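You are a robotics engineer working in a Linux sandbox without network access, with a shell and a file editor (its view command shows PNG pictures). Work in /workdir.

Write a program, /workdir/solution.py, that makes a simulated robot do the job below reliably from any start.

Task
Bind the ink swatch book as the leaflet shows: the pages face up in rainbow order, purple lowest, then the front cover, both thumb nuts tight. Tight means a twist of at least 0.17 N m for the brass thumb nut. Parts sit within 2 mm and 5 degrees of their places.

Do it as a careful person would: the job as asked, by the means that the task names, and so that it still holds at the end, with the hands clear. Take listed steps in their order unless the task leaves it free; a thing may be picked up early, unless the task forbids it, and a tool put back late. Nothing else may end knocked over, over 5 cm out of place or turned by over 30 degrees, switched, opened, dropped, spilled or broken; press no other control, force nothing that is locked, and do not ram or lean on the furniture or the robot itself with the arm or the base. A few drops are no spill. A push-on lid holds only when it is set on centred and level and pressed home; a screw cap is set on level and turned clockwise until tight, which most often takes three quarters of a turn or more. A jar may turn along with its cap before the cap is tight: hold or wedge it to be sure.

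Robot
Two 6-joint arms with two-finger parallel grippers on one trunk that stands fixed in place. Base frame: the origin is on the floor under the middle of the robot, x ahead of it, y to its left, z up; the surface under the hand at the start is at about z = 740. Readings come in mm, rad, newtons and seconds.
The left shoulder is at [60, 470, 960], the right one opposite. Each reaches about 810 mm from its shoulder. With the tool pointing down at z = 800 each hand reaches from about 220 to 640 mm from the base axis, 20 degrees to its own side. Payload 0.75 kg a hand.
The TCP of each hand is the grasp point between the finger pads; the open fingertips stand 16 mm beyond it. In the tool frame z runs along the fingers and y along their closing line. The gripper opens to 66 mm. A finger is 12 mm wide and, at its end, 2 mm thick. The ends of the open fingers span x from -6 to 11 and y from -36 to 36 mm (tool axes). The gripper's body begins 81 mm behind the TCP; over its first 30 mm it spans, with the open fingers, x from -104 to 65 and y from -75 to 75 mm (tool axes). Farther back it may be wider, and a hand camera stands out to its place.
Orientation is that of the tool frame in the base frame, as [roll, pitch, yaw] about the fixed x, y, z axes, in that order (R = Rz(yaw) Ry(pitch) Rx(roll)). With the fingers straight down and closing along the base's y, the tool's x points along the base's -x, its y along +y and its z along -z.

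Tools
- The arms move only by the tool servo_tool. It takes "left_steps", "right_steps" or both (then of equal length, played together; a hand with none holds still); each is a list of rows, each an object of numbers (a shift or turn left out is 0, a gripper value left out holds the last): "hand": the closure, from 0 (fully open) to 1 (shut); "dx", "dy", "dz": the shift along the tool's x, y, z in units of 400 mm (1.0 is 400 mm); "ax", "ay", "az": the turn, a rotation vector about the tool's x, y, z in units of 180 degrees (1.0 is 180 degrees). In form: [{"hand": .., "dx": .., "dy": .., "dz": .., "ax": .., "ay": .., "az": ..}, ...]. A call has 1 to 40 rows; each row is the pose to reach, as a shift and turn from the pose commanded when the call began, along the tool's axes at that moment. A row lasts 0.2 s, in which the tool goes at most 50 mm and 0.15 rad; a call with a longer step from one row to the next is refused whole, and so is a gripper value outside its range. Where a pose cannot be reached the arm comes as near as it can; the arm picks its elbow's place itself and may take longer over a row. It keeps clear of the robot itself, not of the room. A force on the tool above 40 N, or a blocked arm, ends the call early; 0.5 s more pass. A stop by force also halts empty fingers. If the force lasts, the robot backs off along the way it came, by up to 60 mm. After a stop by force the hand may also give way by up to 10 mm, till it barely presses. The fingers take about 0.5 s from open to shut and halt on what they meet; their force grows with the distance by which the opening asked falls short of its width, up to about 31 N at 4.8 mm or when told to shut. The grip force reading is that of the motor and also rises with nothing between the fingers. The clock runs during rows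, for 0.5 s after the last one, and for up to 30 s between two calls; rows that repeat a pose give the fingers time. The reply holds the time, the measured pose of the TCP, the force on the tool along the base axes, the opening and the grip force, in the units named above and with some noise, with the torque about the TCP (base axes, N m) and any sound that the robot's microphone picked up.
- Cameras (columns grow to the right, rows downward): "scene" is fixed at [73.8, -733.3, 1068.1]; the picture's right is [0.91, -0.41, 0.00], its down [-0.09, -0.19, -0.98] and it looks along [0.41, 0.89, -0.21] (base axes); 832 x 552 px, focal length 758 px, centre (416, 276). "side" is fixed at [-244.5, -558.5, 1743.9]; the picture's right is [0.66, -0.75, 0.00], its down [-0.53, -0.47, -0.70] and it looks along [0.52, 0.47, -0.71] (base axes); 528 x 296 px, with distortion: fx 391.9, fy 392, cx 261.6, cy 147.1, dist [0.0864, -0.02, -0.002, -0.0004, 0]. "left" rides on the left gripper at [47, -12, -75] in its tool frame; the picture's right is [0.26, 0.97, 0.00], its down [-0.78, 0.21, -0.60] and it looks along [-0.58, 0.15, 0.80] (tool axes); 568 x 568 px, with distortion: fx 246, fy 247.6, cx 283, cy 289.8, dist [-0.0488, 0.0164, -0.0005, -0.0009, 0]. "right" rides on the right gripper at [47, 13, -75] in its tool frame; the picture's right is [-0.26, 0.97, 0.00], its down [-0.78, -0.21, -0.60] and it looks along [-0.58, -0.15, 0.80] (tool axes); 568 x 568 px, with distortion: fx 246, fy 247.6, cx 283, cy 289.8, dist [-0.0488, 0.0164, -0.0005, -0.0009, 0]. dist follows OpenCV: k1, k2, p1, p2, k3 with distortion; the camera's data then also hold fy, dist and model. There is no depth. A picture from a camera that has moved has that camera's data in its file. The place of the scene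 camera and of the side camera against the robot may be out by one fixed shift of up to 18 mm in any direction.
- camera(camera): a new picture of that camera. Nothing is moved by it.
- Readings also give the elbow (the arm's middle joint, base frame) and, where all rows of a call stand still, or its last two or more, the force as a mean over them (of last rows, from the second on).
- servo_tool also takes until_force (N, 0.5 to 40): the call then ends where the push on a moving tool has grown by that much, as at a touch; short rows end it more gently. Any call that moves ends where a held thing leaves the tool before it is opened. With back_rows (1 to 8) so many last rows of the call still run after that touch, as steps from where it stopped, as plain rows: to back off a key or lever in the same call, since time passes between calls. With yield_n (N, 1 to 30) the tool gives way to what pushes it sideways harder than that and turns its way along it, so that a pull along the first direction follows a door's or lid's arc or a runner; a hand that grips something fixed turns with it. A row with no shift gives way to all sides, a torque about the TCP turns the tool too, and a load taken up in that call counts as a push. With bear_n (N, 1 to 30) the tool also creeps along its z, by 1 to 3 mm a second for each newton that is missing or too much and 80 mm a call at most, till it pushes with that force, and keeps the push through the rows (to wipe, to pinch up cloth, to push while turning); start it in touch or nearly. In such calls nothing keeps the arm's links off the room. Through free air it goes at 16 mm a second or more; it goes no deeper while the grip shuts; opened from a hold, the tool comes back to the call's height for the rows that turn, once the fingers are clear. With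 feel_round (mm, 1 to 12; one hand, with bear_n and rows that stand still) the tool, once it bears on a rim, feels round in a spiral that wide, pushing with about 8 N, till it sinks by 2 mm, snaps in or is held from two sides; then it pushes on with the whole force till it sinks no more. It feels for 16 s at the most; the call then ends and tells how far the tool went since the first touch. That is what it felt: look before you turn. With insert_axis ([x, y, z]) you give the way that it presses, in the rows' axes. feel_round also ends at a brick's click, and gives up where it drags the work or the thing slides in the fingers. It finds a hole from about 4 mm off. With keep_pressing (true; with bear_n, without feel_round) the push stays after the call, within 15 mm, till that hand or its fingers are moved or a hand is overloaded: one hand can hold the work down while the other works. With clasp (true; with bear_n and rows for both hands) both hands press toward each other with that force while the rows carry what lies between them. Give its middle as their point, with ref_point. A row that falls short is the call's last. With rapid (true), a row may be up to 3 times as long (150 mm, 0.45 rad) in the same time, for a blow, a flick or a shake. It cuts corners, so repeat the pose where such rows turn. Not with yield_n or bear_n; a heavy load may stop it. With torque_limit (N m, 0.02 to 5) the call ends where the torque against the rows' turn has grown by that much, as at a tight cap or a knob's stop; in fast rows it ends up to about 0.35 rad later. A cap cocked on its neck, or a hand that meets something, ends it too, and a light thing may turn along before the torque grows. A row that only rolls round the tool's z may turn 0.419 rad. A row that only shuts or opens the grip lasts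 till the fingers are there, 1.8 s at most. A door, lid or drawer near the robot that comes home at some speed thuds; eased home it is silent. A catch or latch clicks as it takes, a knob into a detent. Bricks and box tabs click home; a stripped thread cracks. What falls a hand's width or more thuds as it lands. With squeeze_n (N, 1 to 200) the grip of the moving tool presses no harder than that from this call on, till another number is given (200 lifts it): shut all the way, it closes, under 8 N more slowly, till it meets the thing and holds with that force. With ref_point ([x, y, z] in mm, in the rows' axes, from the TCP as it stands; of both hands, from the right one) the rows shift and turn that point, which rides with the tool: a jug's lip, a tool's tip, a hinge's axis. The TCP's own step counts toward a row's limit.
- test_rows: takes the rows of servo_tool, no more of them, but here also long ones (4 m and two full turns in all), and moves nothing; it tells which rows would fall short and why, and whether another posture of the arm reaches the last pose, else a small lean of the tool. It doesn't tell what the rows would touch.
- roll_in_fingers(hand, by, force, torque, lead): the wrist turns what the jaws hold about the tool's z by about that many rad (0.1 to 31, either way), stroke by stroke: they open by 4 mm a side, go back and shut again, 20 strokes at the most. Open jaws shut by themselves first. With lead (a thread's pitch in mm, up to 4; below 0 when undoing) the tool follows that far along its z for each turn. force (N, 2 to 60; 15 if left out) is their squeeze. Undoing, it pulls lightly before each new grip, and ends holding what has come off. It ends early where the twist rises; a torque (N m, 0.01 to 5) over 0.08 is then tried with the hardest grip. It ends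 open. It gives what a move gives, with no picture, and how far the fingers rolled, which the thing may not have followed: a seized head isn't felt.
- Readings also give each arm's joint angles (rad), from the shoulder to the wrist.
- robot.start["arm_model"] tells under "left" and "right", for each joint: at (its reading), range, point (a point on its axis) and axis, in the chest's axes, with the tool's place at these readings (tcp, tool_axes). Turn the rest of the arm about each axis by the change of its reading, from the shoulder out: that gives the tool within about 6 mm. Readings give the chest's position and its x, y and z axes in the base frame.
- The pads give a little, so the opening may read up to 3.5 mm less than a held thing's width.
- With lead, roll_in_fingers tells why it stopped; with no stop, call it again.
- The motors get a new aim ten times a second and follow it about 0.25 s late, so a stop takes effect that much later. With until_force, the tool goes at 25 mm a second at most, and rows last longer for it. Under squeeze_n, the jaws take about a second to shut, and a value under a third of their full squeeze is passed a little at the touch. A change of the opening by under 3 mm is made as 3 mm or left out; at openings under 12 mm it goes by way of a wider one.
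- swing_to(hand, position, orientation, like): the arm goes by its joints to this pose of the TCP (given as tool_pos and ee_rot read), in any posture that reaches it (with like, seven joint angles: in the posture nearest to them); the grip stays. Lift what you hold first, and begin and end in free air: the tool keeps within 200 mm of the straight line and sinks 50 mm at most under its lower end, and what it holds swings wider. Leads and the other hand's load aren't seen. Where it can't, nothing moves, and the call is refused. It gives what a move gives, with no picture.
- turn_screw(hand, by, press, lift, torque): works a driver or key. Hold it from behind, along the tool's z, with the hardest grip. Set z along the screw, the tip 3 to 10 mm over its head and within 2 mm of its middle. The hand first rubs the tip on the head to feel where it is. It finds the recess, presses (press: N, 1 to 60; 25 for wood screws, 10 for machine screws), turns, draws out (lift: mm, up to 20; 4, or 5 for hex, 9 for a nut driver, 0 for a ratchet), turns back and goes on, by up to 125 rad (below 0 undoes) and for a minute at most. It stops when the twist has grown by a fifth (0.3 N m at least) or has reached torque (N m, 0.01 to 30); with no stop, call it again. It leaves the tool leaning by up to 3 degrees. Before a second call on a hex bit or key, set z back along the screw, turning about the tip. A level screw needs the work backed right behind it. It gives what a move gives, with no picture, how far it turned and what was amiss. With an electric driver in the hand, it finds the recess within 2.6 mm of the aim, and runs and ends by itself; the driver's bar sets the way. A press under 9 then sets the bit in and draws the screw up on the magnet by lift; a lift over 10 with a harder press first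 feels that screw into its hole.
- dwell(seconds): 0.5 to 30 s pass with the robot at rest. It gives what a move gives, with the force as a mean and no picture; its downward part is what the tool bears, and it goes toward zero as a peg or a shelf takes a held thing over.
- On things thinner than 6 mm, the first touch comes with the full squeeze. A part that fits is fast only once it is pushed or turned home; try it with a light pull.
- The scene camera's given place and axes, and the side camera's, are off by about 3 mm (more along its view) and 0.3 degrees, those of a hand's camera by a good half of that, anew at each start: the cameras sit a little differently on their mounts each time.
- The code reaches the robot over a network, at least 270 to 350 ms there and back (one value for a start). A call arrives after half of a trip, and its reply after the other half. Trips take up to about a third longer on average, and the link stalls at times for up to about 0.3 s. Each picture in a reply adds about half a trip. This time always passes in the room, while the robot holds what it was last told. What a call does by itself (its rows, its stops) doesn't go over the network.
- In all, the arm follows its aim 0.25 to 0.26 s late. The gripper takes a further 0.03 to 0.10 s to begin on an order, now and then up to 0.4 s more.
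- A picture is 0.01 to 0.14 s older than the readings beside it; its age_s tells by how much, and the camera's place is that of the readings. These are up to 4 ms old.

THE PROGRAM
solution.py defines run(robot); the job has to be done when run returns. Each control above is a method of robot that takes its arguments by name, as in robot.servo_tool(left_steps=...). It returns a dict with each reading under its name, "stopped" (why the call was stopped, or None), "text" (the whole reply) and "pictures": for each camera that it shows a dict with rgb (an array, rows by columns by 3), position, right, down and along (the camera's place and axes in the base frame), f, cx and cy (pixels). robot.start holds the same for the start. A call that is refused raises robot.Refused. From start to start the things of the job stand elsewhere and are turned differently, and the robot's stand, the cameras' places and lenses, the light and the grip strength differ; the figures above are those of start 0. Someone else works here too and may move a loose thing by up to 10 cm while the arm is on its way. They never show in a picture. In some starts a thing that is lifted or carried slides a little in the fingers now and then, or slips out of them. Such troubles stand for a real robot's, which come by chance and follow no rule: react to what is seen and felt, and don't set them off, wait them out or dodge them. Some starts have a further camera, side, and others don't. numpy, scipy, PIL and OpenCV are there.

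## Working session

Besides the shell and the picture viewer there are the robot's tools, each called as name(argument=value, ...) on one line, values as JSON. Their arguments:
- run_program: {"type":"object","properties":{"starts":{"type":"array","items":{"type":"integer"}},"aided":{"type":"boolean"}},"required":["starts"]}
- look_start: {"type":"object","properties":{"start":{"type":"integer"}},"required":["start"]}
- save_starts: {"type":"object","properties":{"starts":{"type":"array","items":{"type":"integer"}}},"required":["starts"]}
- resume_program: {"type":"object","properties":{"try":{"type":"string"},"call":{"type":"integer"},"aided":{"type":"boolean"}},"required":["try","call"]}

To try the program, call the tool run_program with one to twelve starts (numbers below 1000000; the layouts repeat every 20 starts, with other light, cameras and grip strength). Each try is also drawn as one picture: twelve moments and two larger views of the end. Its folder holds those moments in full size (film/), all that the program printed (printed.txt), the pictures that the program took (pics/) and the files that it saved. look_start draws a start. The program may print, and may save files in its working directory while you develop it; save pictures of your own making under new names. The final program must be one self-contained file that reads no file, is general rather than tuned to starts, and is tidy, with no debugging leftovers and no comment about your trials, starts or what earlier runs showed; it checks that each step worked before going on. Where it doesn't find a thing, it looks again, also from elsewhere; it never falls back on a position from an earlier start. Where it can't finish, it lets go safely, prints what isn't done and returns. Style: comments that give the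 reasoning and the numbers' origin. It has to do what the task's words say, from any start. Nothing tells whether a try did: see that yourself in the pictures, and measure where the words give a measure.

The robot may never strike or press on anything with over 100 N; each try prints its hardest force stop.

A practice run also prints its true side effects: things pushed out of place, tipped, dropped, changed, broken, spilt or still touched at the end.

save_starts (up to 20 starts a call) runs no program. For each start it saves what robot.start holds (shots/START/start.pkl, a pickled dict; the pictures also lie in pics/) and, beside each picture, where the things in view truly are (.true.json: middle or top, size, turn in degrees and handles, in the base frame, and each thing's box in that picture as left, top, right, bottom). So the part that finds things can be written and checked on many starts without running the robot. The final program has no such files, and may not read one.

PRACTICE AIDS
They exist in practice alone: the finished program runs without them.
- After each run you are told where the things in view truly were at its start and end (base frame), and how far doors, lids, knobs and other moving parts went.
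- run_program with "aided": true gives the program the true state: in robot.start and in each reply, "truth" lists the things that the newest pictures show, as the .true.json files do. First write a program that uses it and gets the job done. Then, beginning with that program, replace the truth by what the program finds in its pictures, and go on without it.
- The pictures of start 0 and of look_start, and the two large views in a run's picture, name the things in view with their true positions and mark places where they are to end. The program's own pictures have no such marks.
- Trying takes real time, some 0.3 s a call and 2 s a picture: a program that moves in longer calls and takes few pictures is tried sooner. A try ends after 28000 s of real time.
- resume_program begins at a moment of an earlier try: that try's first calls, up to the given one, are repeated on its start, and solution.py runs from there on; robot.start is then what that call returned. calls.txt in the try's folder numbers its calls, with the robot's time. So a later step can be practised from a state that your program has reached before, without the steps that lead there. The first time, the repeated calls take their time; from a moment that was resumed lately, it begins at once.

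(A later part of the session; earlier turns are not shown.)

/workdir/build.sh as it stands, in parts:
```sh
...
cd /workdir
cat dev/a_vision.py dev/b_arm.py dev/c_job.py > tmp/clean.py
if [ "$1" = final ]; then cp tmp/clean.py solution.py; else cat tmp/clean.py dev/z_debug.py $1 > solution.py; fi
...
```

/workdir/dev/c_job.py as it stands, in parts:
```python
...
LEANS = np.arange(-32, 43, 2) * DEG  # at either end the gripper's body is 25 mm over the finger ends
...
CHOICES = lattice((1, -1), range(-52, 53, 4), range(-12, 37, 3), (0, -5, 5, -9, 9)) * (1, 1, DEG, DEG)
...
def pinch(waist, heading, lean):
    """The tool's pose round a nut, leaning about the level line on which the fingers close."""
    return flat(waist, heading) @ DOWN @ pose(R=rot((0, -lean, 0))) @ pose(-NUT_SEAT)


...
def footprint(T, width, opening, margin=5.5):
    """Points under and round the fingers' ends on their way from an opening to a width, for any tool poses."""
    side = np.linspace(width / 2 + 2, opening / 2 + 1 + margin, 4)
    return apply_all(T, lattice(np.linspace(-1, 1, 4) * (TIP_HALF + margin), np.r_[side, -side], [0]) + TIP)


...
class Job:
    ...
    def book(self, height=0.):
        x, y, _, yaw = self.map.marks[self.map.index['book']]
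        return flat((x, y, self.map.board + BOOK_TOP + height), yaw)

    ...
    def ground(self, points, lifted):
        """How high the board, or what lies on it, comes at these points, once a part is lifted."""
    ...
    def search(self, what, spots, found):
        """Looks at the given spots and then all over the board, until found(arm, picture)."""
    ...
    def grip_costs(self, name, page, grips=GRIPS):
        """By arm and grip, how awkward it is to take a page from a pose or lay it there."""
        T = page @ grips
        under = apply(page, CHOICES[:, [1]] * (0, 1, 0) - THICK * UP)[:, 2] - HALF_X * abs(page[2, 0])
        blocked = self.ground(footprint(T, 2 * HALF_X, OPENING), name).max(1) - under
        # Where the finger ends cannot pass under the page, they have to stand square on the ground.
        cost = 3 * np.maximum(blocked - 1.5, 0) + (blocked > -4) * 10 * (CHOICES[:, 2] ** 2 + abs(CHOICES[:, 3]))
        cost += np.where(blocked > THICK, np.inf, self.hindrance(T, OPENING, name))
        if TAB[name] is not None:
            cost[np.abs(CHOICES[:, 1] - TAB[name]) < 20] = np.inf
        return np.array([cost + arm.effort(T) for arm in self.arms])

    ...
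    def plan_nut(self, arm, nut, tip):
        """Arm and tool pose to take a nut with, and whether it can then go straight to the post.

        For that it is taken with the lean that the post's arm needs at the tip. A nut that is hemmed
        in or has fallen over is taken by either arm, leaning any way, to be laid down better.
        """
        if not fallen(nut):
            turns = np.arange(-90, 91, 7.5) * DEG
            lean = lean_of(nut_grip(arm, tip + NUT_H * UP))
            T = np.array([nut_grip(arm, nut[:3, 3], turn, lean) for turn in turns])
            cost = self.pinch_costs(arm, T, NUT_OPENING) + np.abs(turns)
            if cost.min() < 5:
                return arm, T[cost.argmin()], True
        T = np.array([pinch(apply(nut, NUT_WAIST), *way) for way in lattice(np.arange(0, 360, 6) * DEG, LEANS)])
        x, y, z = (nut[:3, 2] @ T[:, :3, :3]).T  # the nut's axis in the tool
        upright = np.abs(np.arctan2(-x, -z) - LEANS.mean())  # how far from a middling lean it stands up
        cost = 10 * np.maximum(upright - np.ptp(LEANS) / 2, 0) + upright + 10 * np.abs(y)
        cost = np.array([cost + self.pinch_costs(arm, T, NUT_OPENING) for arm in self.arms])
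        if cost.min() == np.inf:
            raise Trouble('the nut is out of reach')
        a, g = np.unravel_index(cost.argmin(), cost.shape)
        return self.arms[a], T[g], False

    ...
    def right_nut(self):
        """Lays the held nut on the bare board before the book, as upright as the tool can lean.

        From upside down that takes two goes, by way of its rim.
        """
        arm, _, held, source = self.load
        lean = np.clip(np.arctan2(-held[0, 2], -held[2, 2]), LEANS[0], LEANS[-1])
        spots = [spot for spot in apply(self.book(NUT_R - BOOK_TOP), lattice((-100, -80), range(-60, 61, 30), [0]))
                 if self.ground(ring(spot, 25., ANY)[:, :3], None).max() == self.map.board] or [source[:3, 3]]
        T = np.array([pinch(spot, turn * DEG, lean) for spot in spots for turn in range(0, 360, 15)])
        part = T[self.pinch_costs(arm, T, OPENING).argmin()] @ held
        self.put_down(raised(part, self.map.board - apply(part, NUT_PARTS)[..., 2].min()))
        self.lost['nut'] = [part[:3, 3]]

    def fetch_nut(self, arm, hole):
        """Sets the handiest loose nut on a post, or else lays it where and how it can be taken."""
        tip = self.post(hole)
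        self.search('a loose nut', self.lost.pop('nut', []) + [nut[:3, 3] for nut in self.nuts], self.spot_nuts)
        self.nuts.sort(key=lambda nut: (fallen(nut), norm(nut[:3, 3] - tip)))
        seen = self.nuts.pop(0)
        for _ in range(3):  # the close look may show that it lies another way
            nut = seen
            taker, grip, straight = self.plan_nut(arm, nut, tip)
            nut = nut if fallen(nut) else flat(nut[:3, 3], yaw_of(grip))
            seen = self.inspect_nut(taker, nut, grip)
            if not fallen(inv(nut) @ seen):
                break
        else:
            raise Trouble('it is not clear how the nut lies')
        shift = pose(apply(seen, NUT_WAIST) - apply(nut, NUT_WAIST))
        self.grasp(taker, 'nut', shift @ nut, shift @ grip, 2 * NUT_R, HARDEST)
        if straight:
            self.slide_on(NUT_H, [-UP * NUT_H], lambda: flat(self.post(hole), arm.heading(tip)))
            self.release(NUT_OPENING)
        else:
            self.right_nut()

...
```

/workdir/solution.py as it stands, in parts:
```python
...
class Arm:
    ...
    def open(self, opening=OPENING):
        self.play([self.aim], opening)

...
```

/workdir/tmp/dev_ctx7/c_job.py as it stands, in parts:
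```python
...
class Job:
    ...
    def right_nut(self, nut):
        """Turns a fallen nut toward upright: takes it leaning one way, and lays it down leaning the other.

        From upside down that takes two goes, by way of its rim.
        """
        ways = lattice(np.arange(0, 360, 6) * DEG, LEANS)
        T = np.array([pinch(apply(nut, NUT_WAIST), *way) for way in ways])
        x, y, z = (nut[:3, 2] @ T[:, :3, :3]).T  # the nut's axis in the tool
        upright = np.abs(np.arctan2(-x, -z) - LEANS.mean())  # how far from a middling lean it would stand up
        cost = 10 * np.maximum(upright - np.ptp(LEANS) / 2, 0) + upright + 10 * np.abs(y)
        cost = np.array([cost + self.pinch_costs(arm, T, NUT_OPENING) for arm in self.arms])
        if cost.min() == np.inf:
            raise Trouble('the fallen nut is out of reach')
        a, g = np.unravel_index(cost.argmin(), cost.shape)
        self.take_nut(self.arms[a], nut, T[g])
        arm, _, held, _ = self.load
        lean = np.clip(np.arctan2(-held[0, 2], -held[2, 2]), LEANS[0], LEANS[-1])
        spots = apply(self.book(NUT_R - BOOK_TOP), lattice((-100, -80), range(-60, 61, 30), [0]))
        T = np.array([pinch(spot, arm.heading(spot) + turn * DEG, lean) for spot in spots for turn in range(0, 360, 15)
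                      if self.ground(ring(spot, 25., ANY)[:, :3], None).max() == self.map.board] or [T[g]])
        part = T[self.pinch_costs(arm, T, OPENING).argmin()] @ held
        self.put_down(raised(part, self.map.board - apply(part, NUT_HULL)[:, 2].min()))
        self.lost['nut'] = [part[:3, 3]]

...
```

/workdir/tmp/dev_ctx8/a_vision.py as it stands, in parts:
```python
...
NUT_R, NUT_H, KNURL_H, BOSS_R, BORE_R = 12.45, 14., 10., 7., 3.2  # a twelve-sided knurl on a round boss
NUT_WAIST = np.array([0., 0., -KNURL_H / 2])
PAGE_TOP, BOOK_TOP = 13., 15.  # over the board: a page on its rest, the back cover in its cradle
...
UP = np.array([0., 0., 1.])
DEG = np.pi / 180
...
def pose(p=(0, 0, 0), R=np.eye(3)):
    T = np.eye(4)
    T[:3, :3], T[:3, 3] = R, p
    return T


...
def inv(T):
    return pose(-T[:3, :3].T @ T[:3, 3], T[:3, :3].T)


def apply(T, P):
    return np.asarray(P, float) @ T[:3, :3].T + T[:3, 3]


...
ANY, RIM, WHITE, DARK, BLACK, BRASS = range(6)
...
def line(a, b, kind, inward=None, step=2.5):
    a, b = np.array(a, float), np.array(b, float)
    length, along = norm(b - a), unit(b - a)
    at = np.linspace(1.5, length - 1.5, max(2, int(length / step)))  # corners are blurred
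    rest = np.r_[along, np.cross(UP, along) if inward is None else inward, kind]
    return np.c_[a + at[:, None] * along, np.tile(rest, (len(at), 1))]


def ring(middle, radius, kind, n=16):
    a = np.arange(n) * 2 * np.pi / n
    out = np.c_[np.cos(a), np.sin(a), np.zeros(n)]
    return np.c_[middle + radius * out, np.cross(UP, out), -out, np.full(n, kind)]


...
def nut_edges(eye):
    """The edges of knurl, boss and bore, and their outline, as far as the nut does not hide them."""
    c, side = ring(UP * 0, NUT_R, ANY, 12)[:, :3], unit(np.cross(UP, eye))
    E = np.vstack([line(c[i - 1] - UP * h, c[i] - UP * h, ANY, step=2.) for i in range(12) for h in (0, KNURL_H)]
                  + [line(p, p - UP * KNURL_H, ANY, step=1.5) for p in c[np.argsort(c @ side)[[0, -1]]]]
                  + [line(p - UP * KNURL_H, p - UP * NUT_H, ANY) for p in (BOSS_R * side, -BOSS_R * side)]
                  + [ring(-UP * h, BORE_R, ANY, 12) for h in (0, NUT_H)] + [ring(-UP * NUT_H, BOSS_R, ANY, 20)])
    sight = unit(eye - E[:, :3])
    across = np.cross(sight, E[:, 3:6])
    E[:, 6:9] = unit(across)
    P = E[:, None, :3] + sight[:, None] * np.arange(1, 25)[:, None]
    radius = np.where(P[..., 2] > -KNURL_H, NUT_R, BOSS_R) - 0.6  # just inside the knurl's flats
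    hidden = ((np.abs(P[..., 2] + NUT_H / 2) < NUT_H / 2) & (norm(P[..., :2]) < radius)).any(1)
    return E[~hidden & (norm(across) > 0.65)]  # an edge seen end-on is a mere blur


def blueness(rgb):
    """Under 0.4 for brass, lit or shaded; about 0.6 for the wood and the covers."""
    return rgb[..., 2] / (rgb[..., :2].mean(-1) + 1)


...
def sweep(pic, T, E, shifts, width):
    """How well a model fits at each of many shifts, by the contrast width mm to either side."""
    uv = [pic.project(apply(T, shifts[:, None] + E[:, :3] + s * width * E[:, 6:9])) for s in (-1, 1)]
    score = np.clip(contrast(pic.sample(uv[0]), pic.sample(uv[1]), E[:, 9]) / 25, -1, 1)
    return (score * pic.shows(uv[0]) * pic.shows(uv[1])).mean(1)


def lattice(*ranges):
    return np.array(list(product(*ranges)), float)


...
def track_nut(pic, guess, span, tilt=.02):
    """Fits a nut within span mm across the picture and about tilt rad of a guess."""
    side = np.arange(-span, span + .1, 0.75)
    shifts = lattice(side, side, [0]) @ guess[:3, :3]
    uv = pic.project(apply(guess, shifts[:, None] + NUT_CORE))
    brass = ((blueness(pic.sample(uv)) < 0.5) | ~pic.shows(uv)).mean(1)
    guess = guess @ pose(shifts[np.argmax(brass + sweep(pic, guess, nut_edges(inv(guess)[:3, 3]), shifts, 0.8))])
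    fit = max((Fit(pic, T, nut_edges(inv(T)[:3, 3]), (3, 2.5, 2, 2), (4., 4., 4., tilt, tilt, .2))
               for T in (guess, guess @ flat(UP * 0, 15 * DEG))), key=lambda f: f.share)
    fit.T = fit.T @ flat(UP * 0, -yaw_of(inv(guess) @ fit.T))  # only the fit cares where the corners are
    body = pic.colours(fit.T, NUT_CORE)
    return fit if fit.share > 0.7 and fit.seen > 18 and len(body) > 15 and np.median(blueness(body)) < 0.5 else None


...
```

```bash
cd /workdir; python3 - <<'EOF'
def rep(a,b):
    global s
    assert s.count(a)==1,(s.count(a),a); s=s.replace(a,b)
p='dev/a_vision.py'; s=open(p).read()
rep('''    E = np.vstack([line(c[i - 1] - UP * h, c[i] - UP * h, ANY, step=2.) for i in range(12) for h in (0, KNURL_H)]
                  + [line(p, p - UP * KNURL_H, ANY, step=1.5) for p in c[np.argsort(c @ side)[[0, -1]]]]
                  + [line(p - UP * KNURL_H, p - UP * NUT_H, ANY) for p in (BOSS_R * side, -BOSS_R * side)]
                  + [ring(-UP * h, BORE_R, ANY, 12) for h in (0, NUT_H)] + [ring(-UP * NUT_H, BOSS_R, ANY, 20)])
''','''    knurl = [line(c[i - 1] - UP * h, c[i] - UP * h, ANY, step=2.) for i in range(12) for h in (0, KNURL_H)]
    flanks = [line(p, p - UP * KNURL_H, ANY, step=1.5) for p in c[np.argsort(c @ side)[[0, -1]]]]
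    flanks += [line(p - UP * KNURL_H, p - UP * NUT_H, ANY) for p in (BOSS_R * side, -BOSS_R * side)]
    rims = [ring(-UP * h, BORE_R, ANY, 12) for h in (0, NUT_H)] + [ring(-UP * NUT_H, BOSS_R, ANY, 20)]
    E = np.vstack(knurl + flanks + rims)
''')
rep('''    guess = guess @ pose(shifts[np.argmax(brass + sweep(pic, guess, nut_edges(inv(guess)[:3, 3]), shifts, 0.8))])
''','''    edges = sweep(pic, guess, nut_edges(inv(guess)[:3, 3]), shifts, 0.8)
    guess = guess @ pose(shifts[np.argmax(brass + edges)])
''')
rep('''    return fit if fit.share > 0.7 and fit.seen > 18 and len(body) > 15 and np.median(blueness(body)) < 0.5 else None
''','''    clear = fit.share > 0.7 and fit.seen > 18 and len(body) > 15
    return fit if clear and np.median(blueness(body)) < 0.5 else None
''')
open(p,'w').write(s)
p='dev/c_job.py'; s=open(p).read()
rep('''"""Points under and round the fingers' ends on their way from an opening to a width, for any tool poses."""''',
    '''"""For any tool poses, points round the fingers' ends as they close from an opening to a width."""''')
rep('''        # Where the finger ends cannot pass under the page, they have to stand square on the ground.
        cost = 3 * np.maximum(blocked - 1.5, 0) + (blocked > -4) * 10 * (CHOICES[:, 2] ** 2 + abs(CHOICES[:, 3]))
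''','''        # Where the finger ends cannot pass under the page, they have to stand square on the ground.
        oblique = CHOICES[:, 2] ** 2 + abs(CHOICES[:, 3])
        cost = 3 * np.maximum(blocked - 1.5, 0) + 10 * oblique * (blocked > -4)
''')
rep('''        T = np.array([pinch(apply(nut, NUT_WAIST), *way) for way in lattice(np.arange(0, 360, 6) * DEG, LEANS)])
''','''        ways = lattice(np.arange(0, 360, 6) * DEG, LEANS)
        T = np.array([pinch(apply(nut, NUT_WAIST), *way) for way in ways])
''')
rep('''        spots = [spot for spot in apply(self.book(NUT_R - BOOK_TOP), lattice((-100, -80), range(-60, 61, 30), [0]))
                 if self.ground(ring(spot, 25., ANY)[:, :3], None).max() == self.map.board] or [source[:3, 3]]
        T = np.array([pinch(spot, turn * DEG, lean) for spot in spots for turn in range(0, 360, 15)])
''','''        spots = apply(self.book(NUT_R - BOOK_TOP), lattice((-100, -80), range(-60, 61, 30), [0]))
        bare = [p for p in spots if self.ground(ring(p, 25., ANY)[:, :3], None).max() == self.map.board]
        T = np.array([pinch(p, turn * DEG, lean) for p in bare or [source[:3, 3]] for turn in range(0, 360, 15)])
''')
rep('''        T = np.array([pinch(p, turn * DEG, lean) for p in bare or [source[:3, 3]] for turn in range(0, 360, 15)])
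''','''        headings = np.arange(0, 360, 15) * DEG
        T = np.array([pinch(p, heading, lean) for p in bare or [source[:3, 3]] for heading in headings])
''')
rep('''        self.search('a loose nut', self.lost.pop('nut', []) + [nut[:3, 3] for nut in self.nuts], self.spot_nuts)
''','''        spots = self.lost.pop('nut', []) + [nut[:3, 3] for nut in self.nuts]
        self.search('a loose nut', spots, self.spot_nuts)
''')
open(p,'w').write(s)
EOF
./build.sh final; awk 'length>110{print FILENAME":"FNR": "length}' solution.py; grep -n -i -E "trial|\bstarts?\b|earlier|\bruns?\b|debug|tested|tried" solution.py; sed -n '/# The nuts/,$p' solution.py
```

```text
1558 solution.py
15:# top face, z up; for pages and book, x points to the bound edge and y runs along it.
23:SHANK_H, TAPER_H = 21., 31.7  # on a post: where its brass end begins, and where that starts to taper
403:    found, tried = {}, []
407:                or sum(norm(sight - s) < 0.02 and T[:3, 0] @ x > 0 for s, x in tried) > 1):
409:        tried.append((sight, T[:3, 0]))
524:    Seen along the axis, the ways look much alike, so the expected one gets a head start.
546:    blue, found, tried = blueness(pic.img), [], []
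557:                    and all(norm(waist - w) > 4 for w in tried)
559:                tried.append(waist)
584:BACK_OFF = 15.  # the run-up of an approach
607:        model = robot.start['arm_model'][side]
608:        chest = pose(robot.start['chest position'], axes(*robot.start['chest axes']))
619:        self.take(robot.start)
622:        self.first = Picture(robot.start['pictures'][side])
753:        start = self.q + self.lag + PLAY * np.sign(step) * (np.abs(step) > 0.004)
754:        return [start + step * f for f in (0, .1, .3, .6, 1, 1)]
760:        the same side. So the run is repeated with that lag added. Each joint arrives the way it
768:        for run in range(10):
778:            if miss < tolerance * (1 + run / 5):
1236:        """Repeats a step, which starts from whatever it sees, until it reports its goal reached."""
1360:        """Where a nut's top is when it is screwed home; it starts 6.5 mm higher."""
1489:        It runs down under a light grip. Once that meets resistance, the hardest grip takes over.
1543:def run(robot):
    # The nuts
    def post(self, hole, height=POST_H):
        return apply(self.book(height), hole)

    def seat(self, hole):
        """Where a nut's top is when it is screwed home; it starts 6.5 mm higher."""
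        return self.post(hole, THICK * len(ORDER) + NUT_H)

    def seated(self, top, hole):
        return top is not None and top[2] < self.seat(hole)[2] + 3

    def nut_on(self, arm, pic, hole):
        """Where the top of the nut on this post is seen, or None."""
        fit = track_nut(pic, inv(arm.camera()) @ pose(self.seat(hole) + 3.5 * UP), 4.5)
        return fit and (arm.camera() @ fit.T)[:3, 3]

    def spot_nuts(self, arm, pic):
        """Notes the loose nuts in a picture; a nut cannot lie deeper than what is under it."""
        self.enter(arm, pic)
        self.nuts = []
        for fit in find_nuts(pic, arm.camera(), self.book()[:3, 3]):
            nut = arm.camera() @ fit.T
            waist = apply(nut, [NUT_WAIST])
            if waist[0, 2] > self.ground(waist, None)[0]:
                self.nuts.append(nut)
        return self.nuts

    def pinch_costs(self, arm, T, opening):
        """A nut may lie right beside the book, so here the hull's margin may be used up."""
        ends = apply_all(T, TIP[None])[..., 0, 2]
        blocked = self.ground(footprint(T, 2 * NUT_R, opening), None).max(-1) - ends
        return arm.effort(T) + np.maximum(blocked, 0) + self.hindrance(T, opening, None, 2.)

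    def plan_nut(self, arm, nut, tip):
        """Arm and tool pose to take a nut with, and whether it can then go straight to the post.

        For that it is taken with the lean that the post's arm needs at the tip. A nut that is hemmed
        in or has fallen over is taken by either arm, leaning any way, to be laid down better.
        """
        if not fallen(nut):
            turns = np.arange(-90, 91, 7.5) * DEG
            lean = lean_of(nut_grip(arm, tip + NUT_H * UP))
            T = np.array([nut_grip(arm, nut[:3, 3], turn, lean) for turn in turns])
            cost = self.pinch_costs(arm, T, NUT_OPENING) + np.abs(turns)
            if cost.min() < 5:
                return arm, T[cost.argmin()], True
        ways = lattice(np.arange(0, 360, 6) * DEG, LEANS)
        T = np.array([pinch(apply(nut, NUT_WAIST), *way) for way in ways])
        x, y, z = (nut[:3, 2] @ T[:, :3, :3]).T  # the nut's axis in the tool
        upright = np.abs(np.arctan2(-x, -z) - LEANS.mean())  # how far from a middling lean it stands up
        cost = 10 * np.maximum(upright - np.ptp(LEANS) / 2, 0) + upright + 10 * np.abs(y)
        cost = np.array([cost + self.pinch_costs(arm, T, NUT_OPENING) for arm in self.arms])
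        if cost.min() == np.inf:
            raise Trouble('the nut is out of reach')
        a, g = np.unravel_index(cost.argmin(), cost.shape)
        return self.arms[a], T[g], False

    def inspect_nut(self, arm, nut, grip):
        """The pose of a nut as seen from just over its grip."""
        waist = apply(nut, NUT_WAIST)
        self.travel(arm, arm.leaned(raised(grip, 50), waist))
        arm.open(NUT_OPENING)
        arm.approach(arm.leaned(raised(grip, 24), waist))
        pic = arm.picture()
        self.enter(arm, pic)
        fit = nut_at(pic, arm.camera(), waist, nut[:3, :3], 12.)
        if not fit:
            self.lost['nut'] = [waist]
            raise Trouble('the nut is no longer where it was')
        return arm.camera() @ fit.T

    def right_nut(self):
        """Lays the held nut on the bare board before the book, as upright as the tool can lean.

        From upside down that takes two goes, by way of its rim.
        """
        arm, _, held, source = self.load
        lean = np.clip(np.arctan2(-held[0, 2], -held[2, 2]), LEANS[0], LEANS[-1])
        spots = apply(self.book(NUT_R - BOOK_TOP), lattice((-100, -80), range(-60, 61, 30), [0]))
        bare = [p for p in spots if self.ground(ring(p, 25., ANY)[:, :3], None).max() == self.map.board]
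        headings = np.arange(0, 360, 15) * DEG
        T = np.array([pinch(p, heading, lean) for p in bare or [source[:3, 3]] for heading in headings])
        part = T[self.pinch_costs(arm, T, OPENING).argmin()] @ held
        self.put_down(raised(part, self.map.board - apply(part, NUT_PARTS)[..., 2].min()))
        self.lost['nut'] = [part[:3, 3]]

    def fetch_nut(self, arm, hole):
        """Sets the handiest loose nut on a post, or else lays it where and how it can be taken."""
        tip = self.post(hole)
        spots = self.lost.pop('nut', []) + [nut[:3, 3] for nut in self.nuts]
        self.search('a loose nut', spots, self.spot_nuts)
        self.nuts.sort(key=lambda nut: (fallen(nut), norm(nut[:3, 3] - tip)))
        seen = self.nuts.pop(0)
        for _ in range(3):  # the close look may show that it lies another way
            nut = seen
            taker, grip, straight = self.plan_nut(arm, nut, tip)
            nut = nut if fallen(nut) else flat(nut[:3, 3], yaw_of(grip))
            seen = self.inspect_nut(taker, nut, grip)
            if not fallen(inv(nut) @ seen):
                break
        else:
            raise Trouble('it is not clear how the nut lies')
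        shift = pose(apply(seen, NUT_WAIST) - apply(nut, NUT_WAIST))
        self.grasp(taker, 'nut', shift @ nut, shift @ grip, 2 * NUT_R, HARDEST)
        if straight:
            self.slide_on(NUT_H, [-UP * NUT_H], lambda: flat(self.post(hole), arm.heading(tip)))
            self.release(NUT_OPENING)
        else:
            self.right_nut()

    def stroke(self, arm, top):
        """The tool poses of one clockwise stroke round a post, slow enough to stop in time.

        Where the tool has to lean to get there, it swings round the post's axis for as far as
        the lean has to grow by 3.5 degrees at most, which the pads give way to.
        """
        lean = lean_of(nut_grip(arm, top))
        half = min(np.arccos(lean / (lean + 3.5 * DEG)), 52 * DEG)
        return [nut_grip(arm, top, turn) for turn in np.arange(-half, half, 0.05)]

    def tighten(self, arm, path, goal):
        """Turns on in small steps until the twist, read at rest, passes the goal; returns its peak."""
        twists, peak = [0.], 0.
        for q in path:
            arm.move([q] * 3)
            twists.append(arm.moment[2])
            peak = max(peak, np.mean(twists[-2:]))
            if peak > goal:
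                break
        return peak

    def screw(self, arm, hole):
        """Turns the nut down, 1 mm a turn, in strokes; True once it has taken the full twist.

        It runs down under a light grip. Once that meets resistance, the hardest grip takes over.
        """
        axis = self.seat(hole) + 2 * UP  # the fingers keep 6 mm clear of the cover
        arm.open(NUT_OPENING)
        home, turns, goals, tops = False, 0., list(TWISTS), []
        while turns < 10:  # 6.5 are due
            poses = self.stroke(arm, axis)
            path = np.array([arm.joints(T) for T in poses])
            arm.approach(poses[0], 1., onward=path[6] - path[0])
            turns += 0.05 * len(path) / (2 * np.pi)
            top = self.nut_on(arm, arm.picture(), hole)
            if top is None:
                raise Trouble('the nut is not to be seen on its post')
            # The sagging arm drags the loose board a little with each stroke: aim against that drift.
            tops.append(top)
            drift = (top - tops[0])[:2]
            axis[:2] = top[:2] - 1.6 * drift / max(norm(drift), 0.7)
            if norm((apply(arm.tool(), NUT_SEAT) - top)[:2]) > 2.7:  # the pads are 4.75 to either side
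                continue
            arm.shut(HARDEST if home else SQUEEZE)
            if abs(arm.width - 2 * NUT_R) > 3.5:
                raise Trouble('the fingers have missed the nut')
            path = path[1:] + arm.aim - path[0]
            peak = self.tighten(arm, path, goals[0]) if home else 0.
            resisted = peak > 0.12 if home else arm.play(path, torque_limit=0.15)
            arm.open(NUT_OPENING)
            if peak > goals[0]:
                print(f'The twist on the nut read {peak:.2f} N m.')
                return True
            if peak > goals[-1]:
                goals.pop(0)
            home = (resisted or turns > 8) and self.seated(top, hole)
        return False

    def fasten(self, hole):
        """Sets a nut on a post unless one is there, and screws it home; True once it is tight."""
        arm = self.nearest_arm(self.post(hole))
        self.travel(arm, raised(nut_grip(arm, self.post(hole)), 60))
        arm.approach(raised(nut_grip(arm, self.post(hole)), 42))
        pic = arm.picture()
        if self.nut_on(arm, pic, hole) is None:
            # The board is loose and creeps while a nut is turned: older looks no longer count.
            if 'book' not in self.enter(arm, pic, self.top(), book='anew'):
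                self.brief(arm)
            self.fetch_nut(arm, hole)
            return False
        tight = self.screw(arm, hole)
        arm.move(arm.ascent(self.seat(hole)[2] + 40))
        if tight and self.seated(self.nut_on(arm, arm.picture(), hole), hole):
            self.fastened.append(hole)
            return True
        return False


def run(robot):
    job = Job(robot)
    left = [f'the {name} page' for name in ORDER[:-1]] + ['the cover', 'one nut', 'the other nut']
    try:
        job.persist(job.seek_book)
        for step, what in [(job.bind, name) for name in ORDER] + [(job.fasten, hole) for hole in HOLES]:
            job.persist(step, what)
            print('Done:', left.pop(0))
    except job.failures as trouble:
        print(f'Giving up on {left[0]}: {trouble}. Not done:', ', '.join(left))
        job.recover()
    for arm in job.arms:
        try:
            job.park(arm)
        except job.failures as trouble:
            print(f'The {arm.side} arm is not parked: {trouble}')
```

```bash
cd /workdir; ./build.sh final; mkdir -p tmp/dev_ctx8b; cp dev/a_vision.py dev/b_arm.py dev/c_job.py dev/z_debug.py solution.py tmp/dev_ctx8b/; md5sum solution.py
```

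```text
1558 solution.py
2faa1eab36484b5f03ff0ffcfb00d16e  solution.py
```

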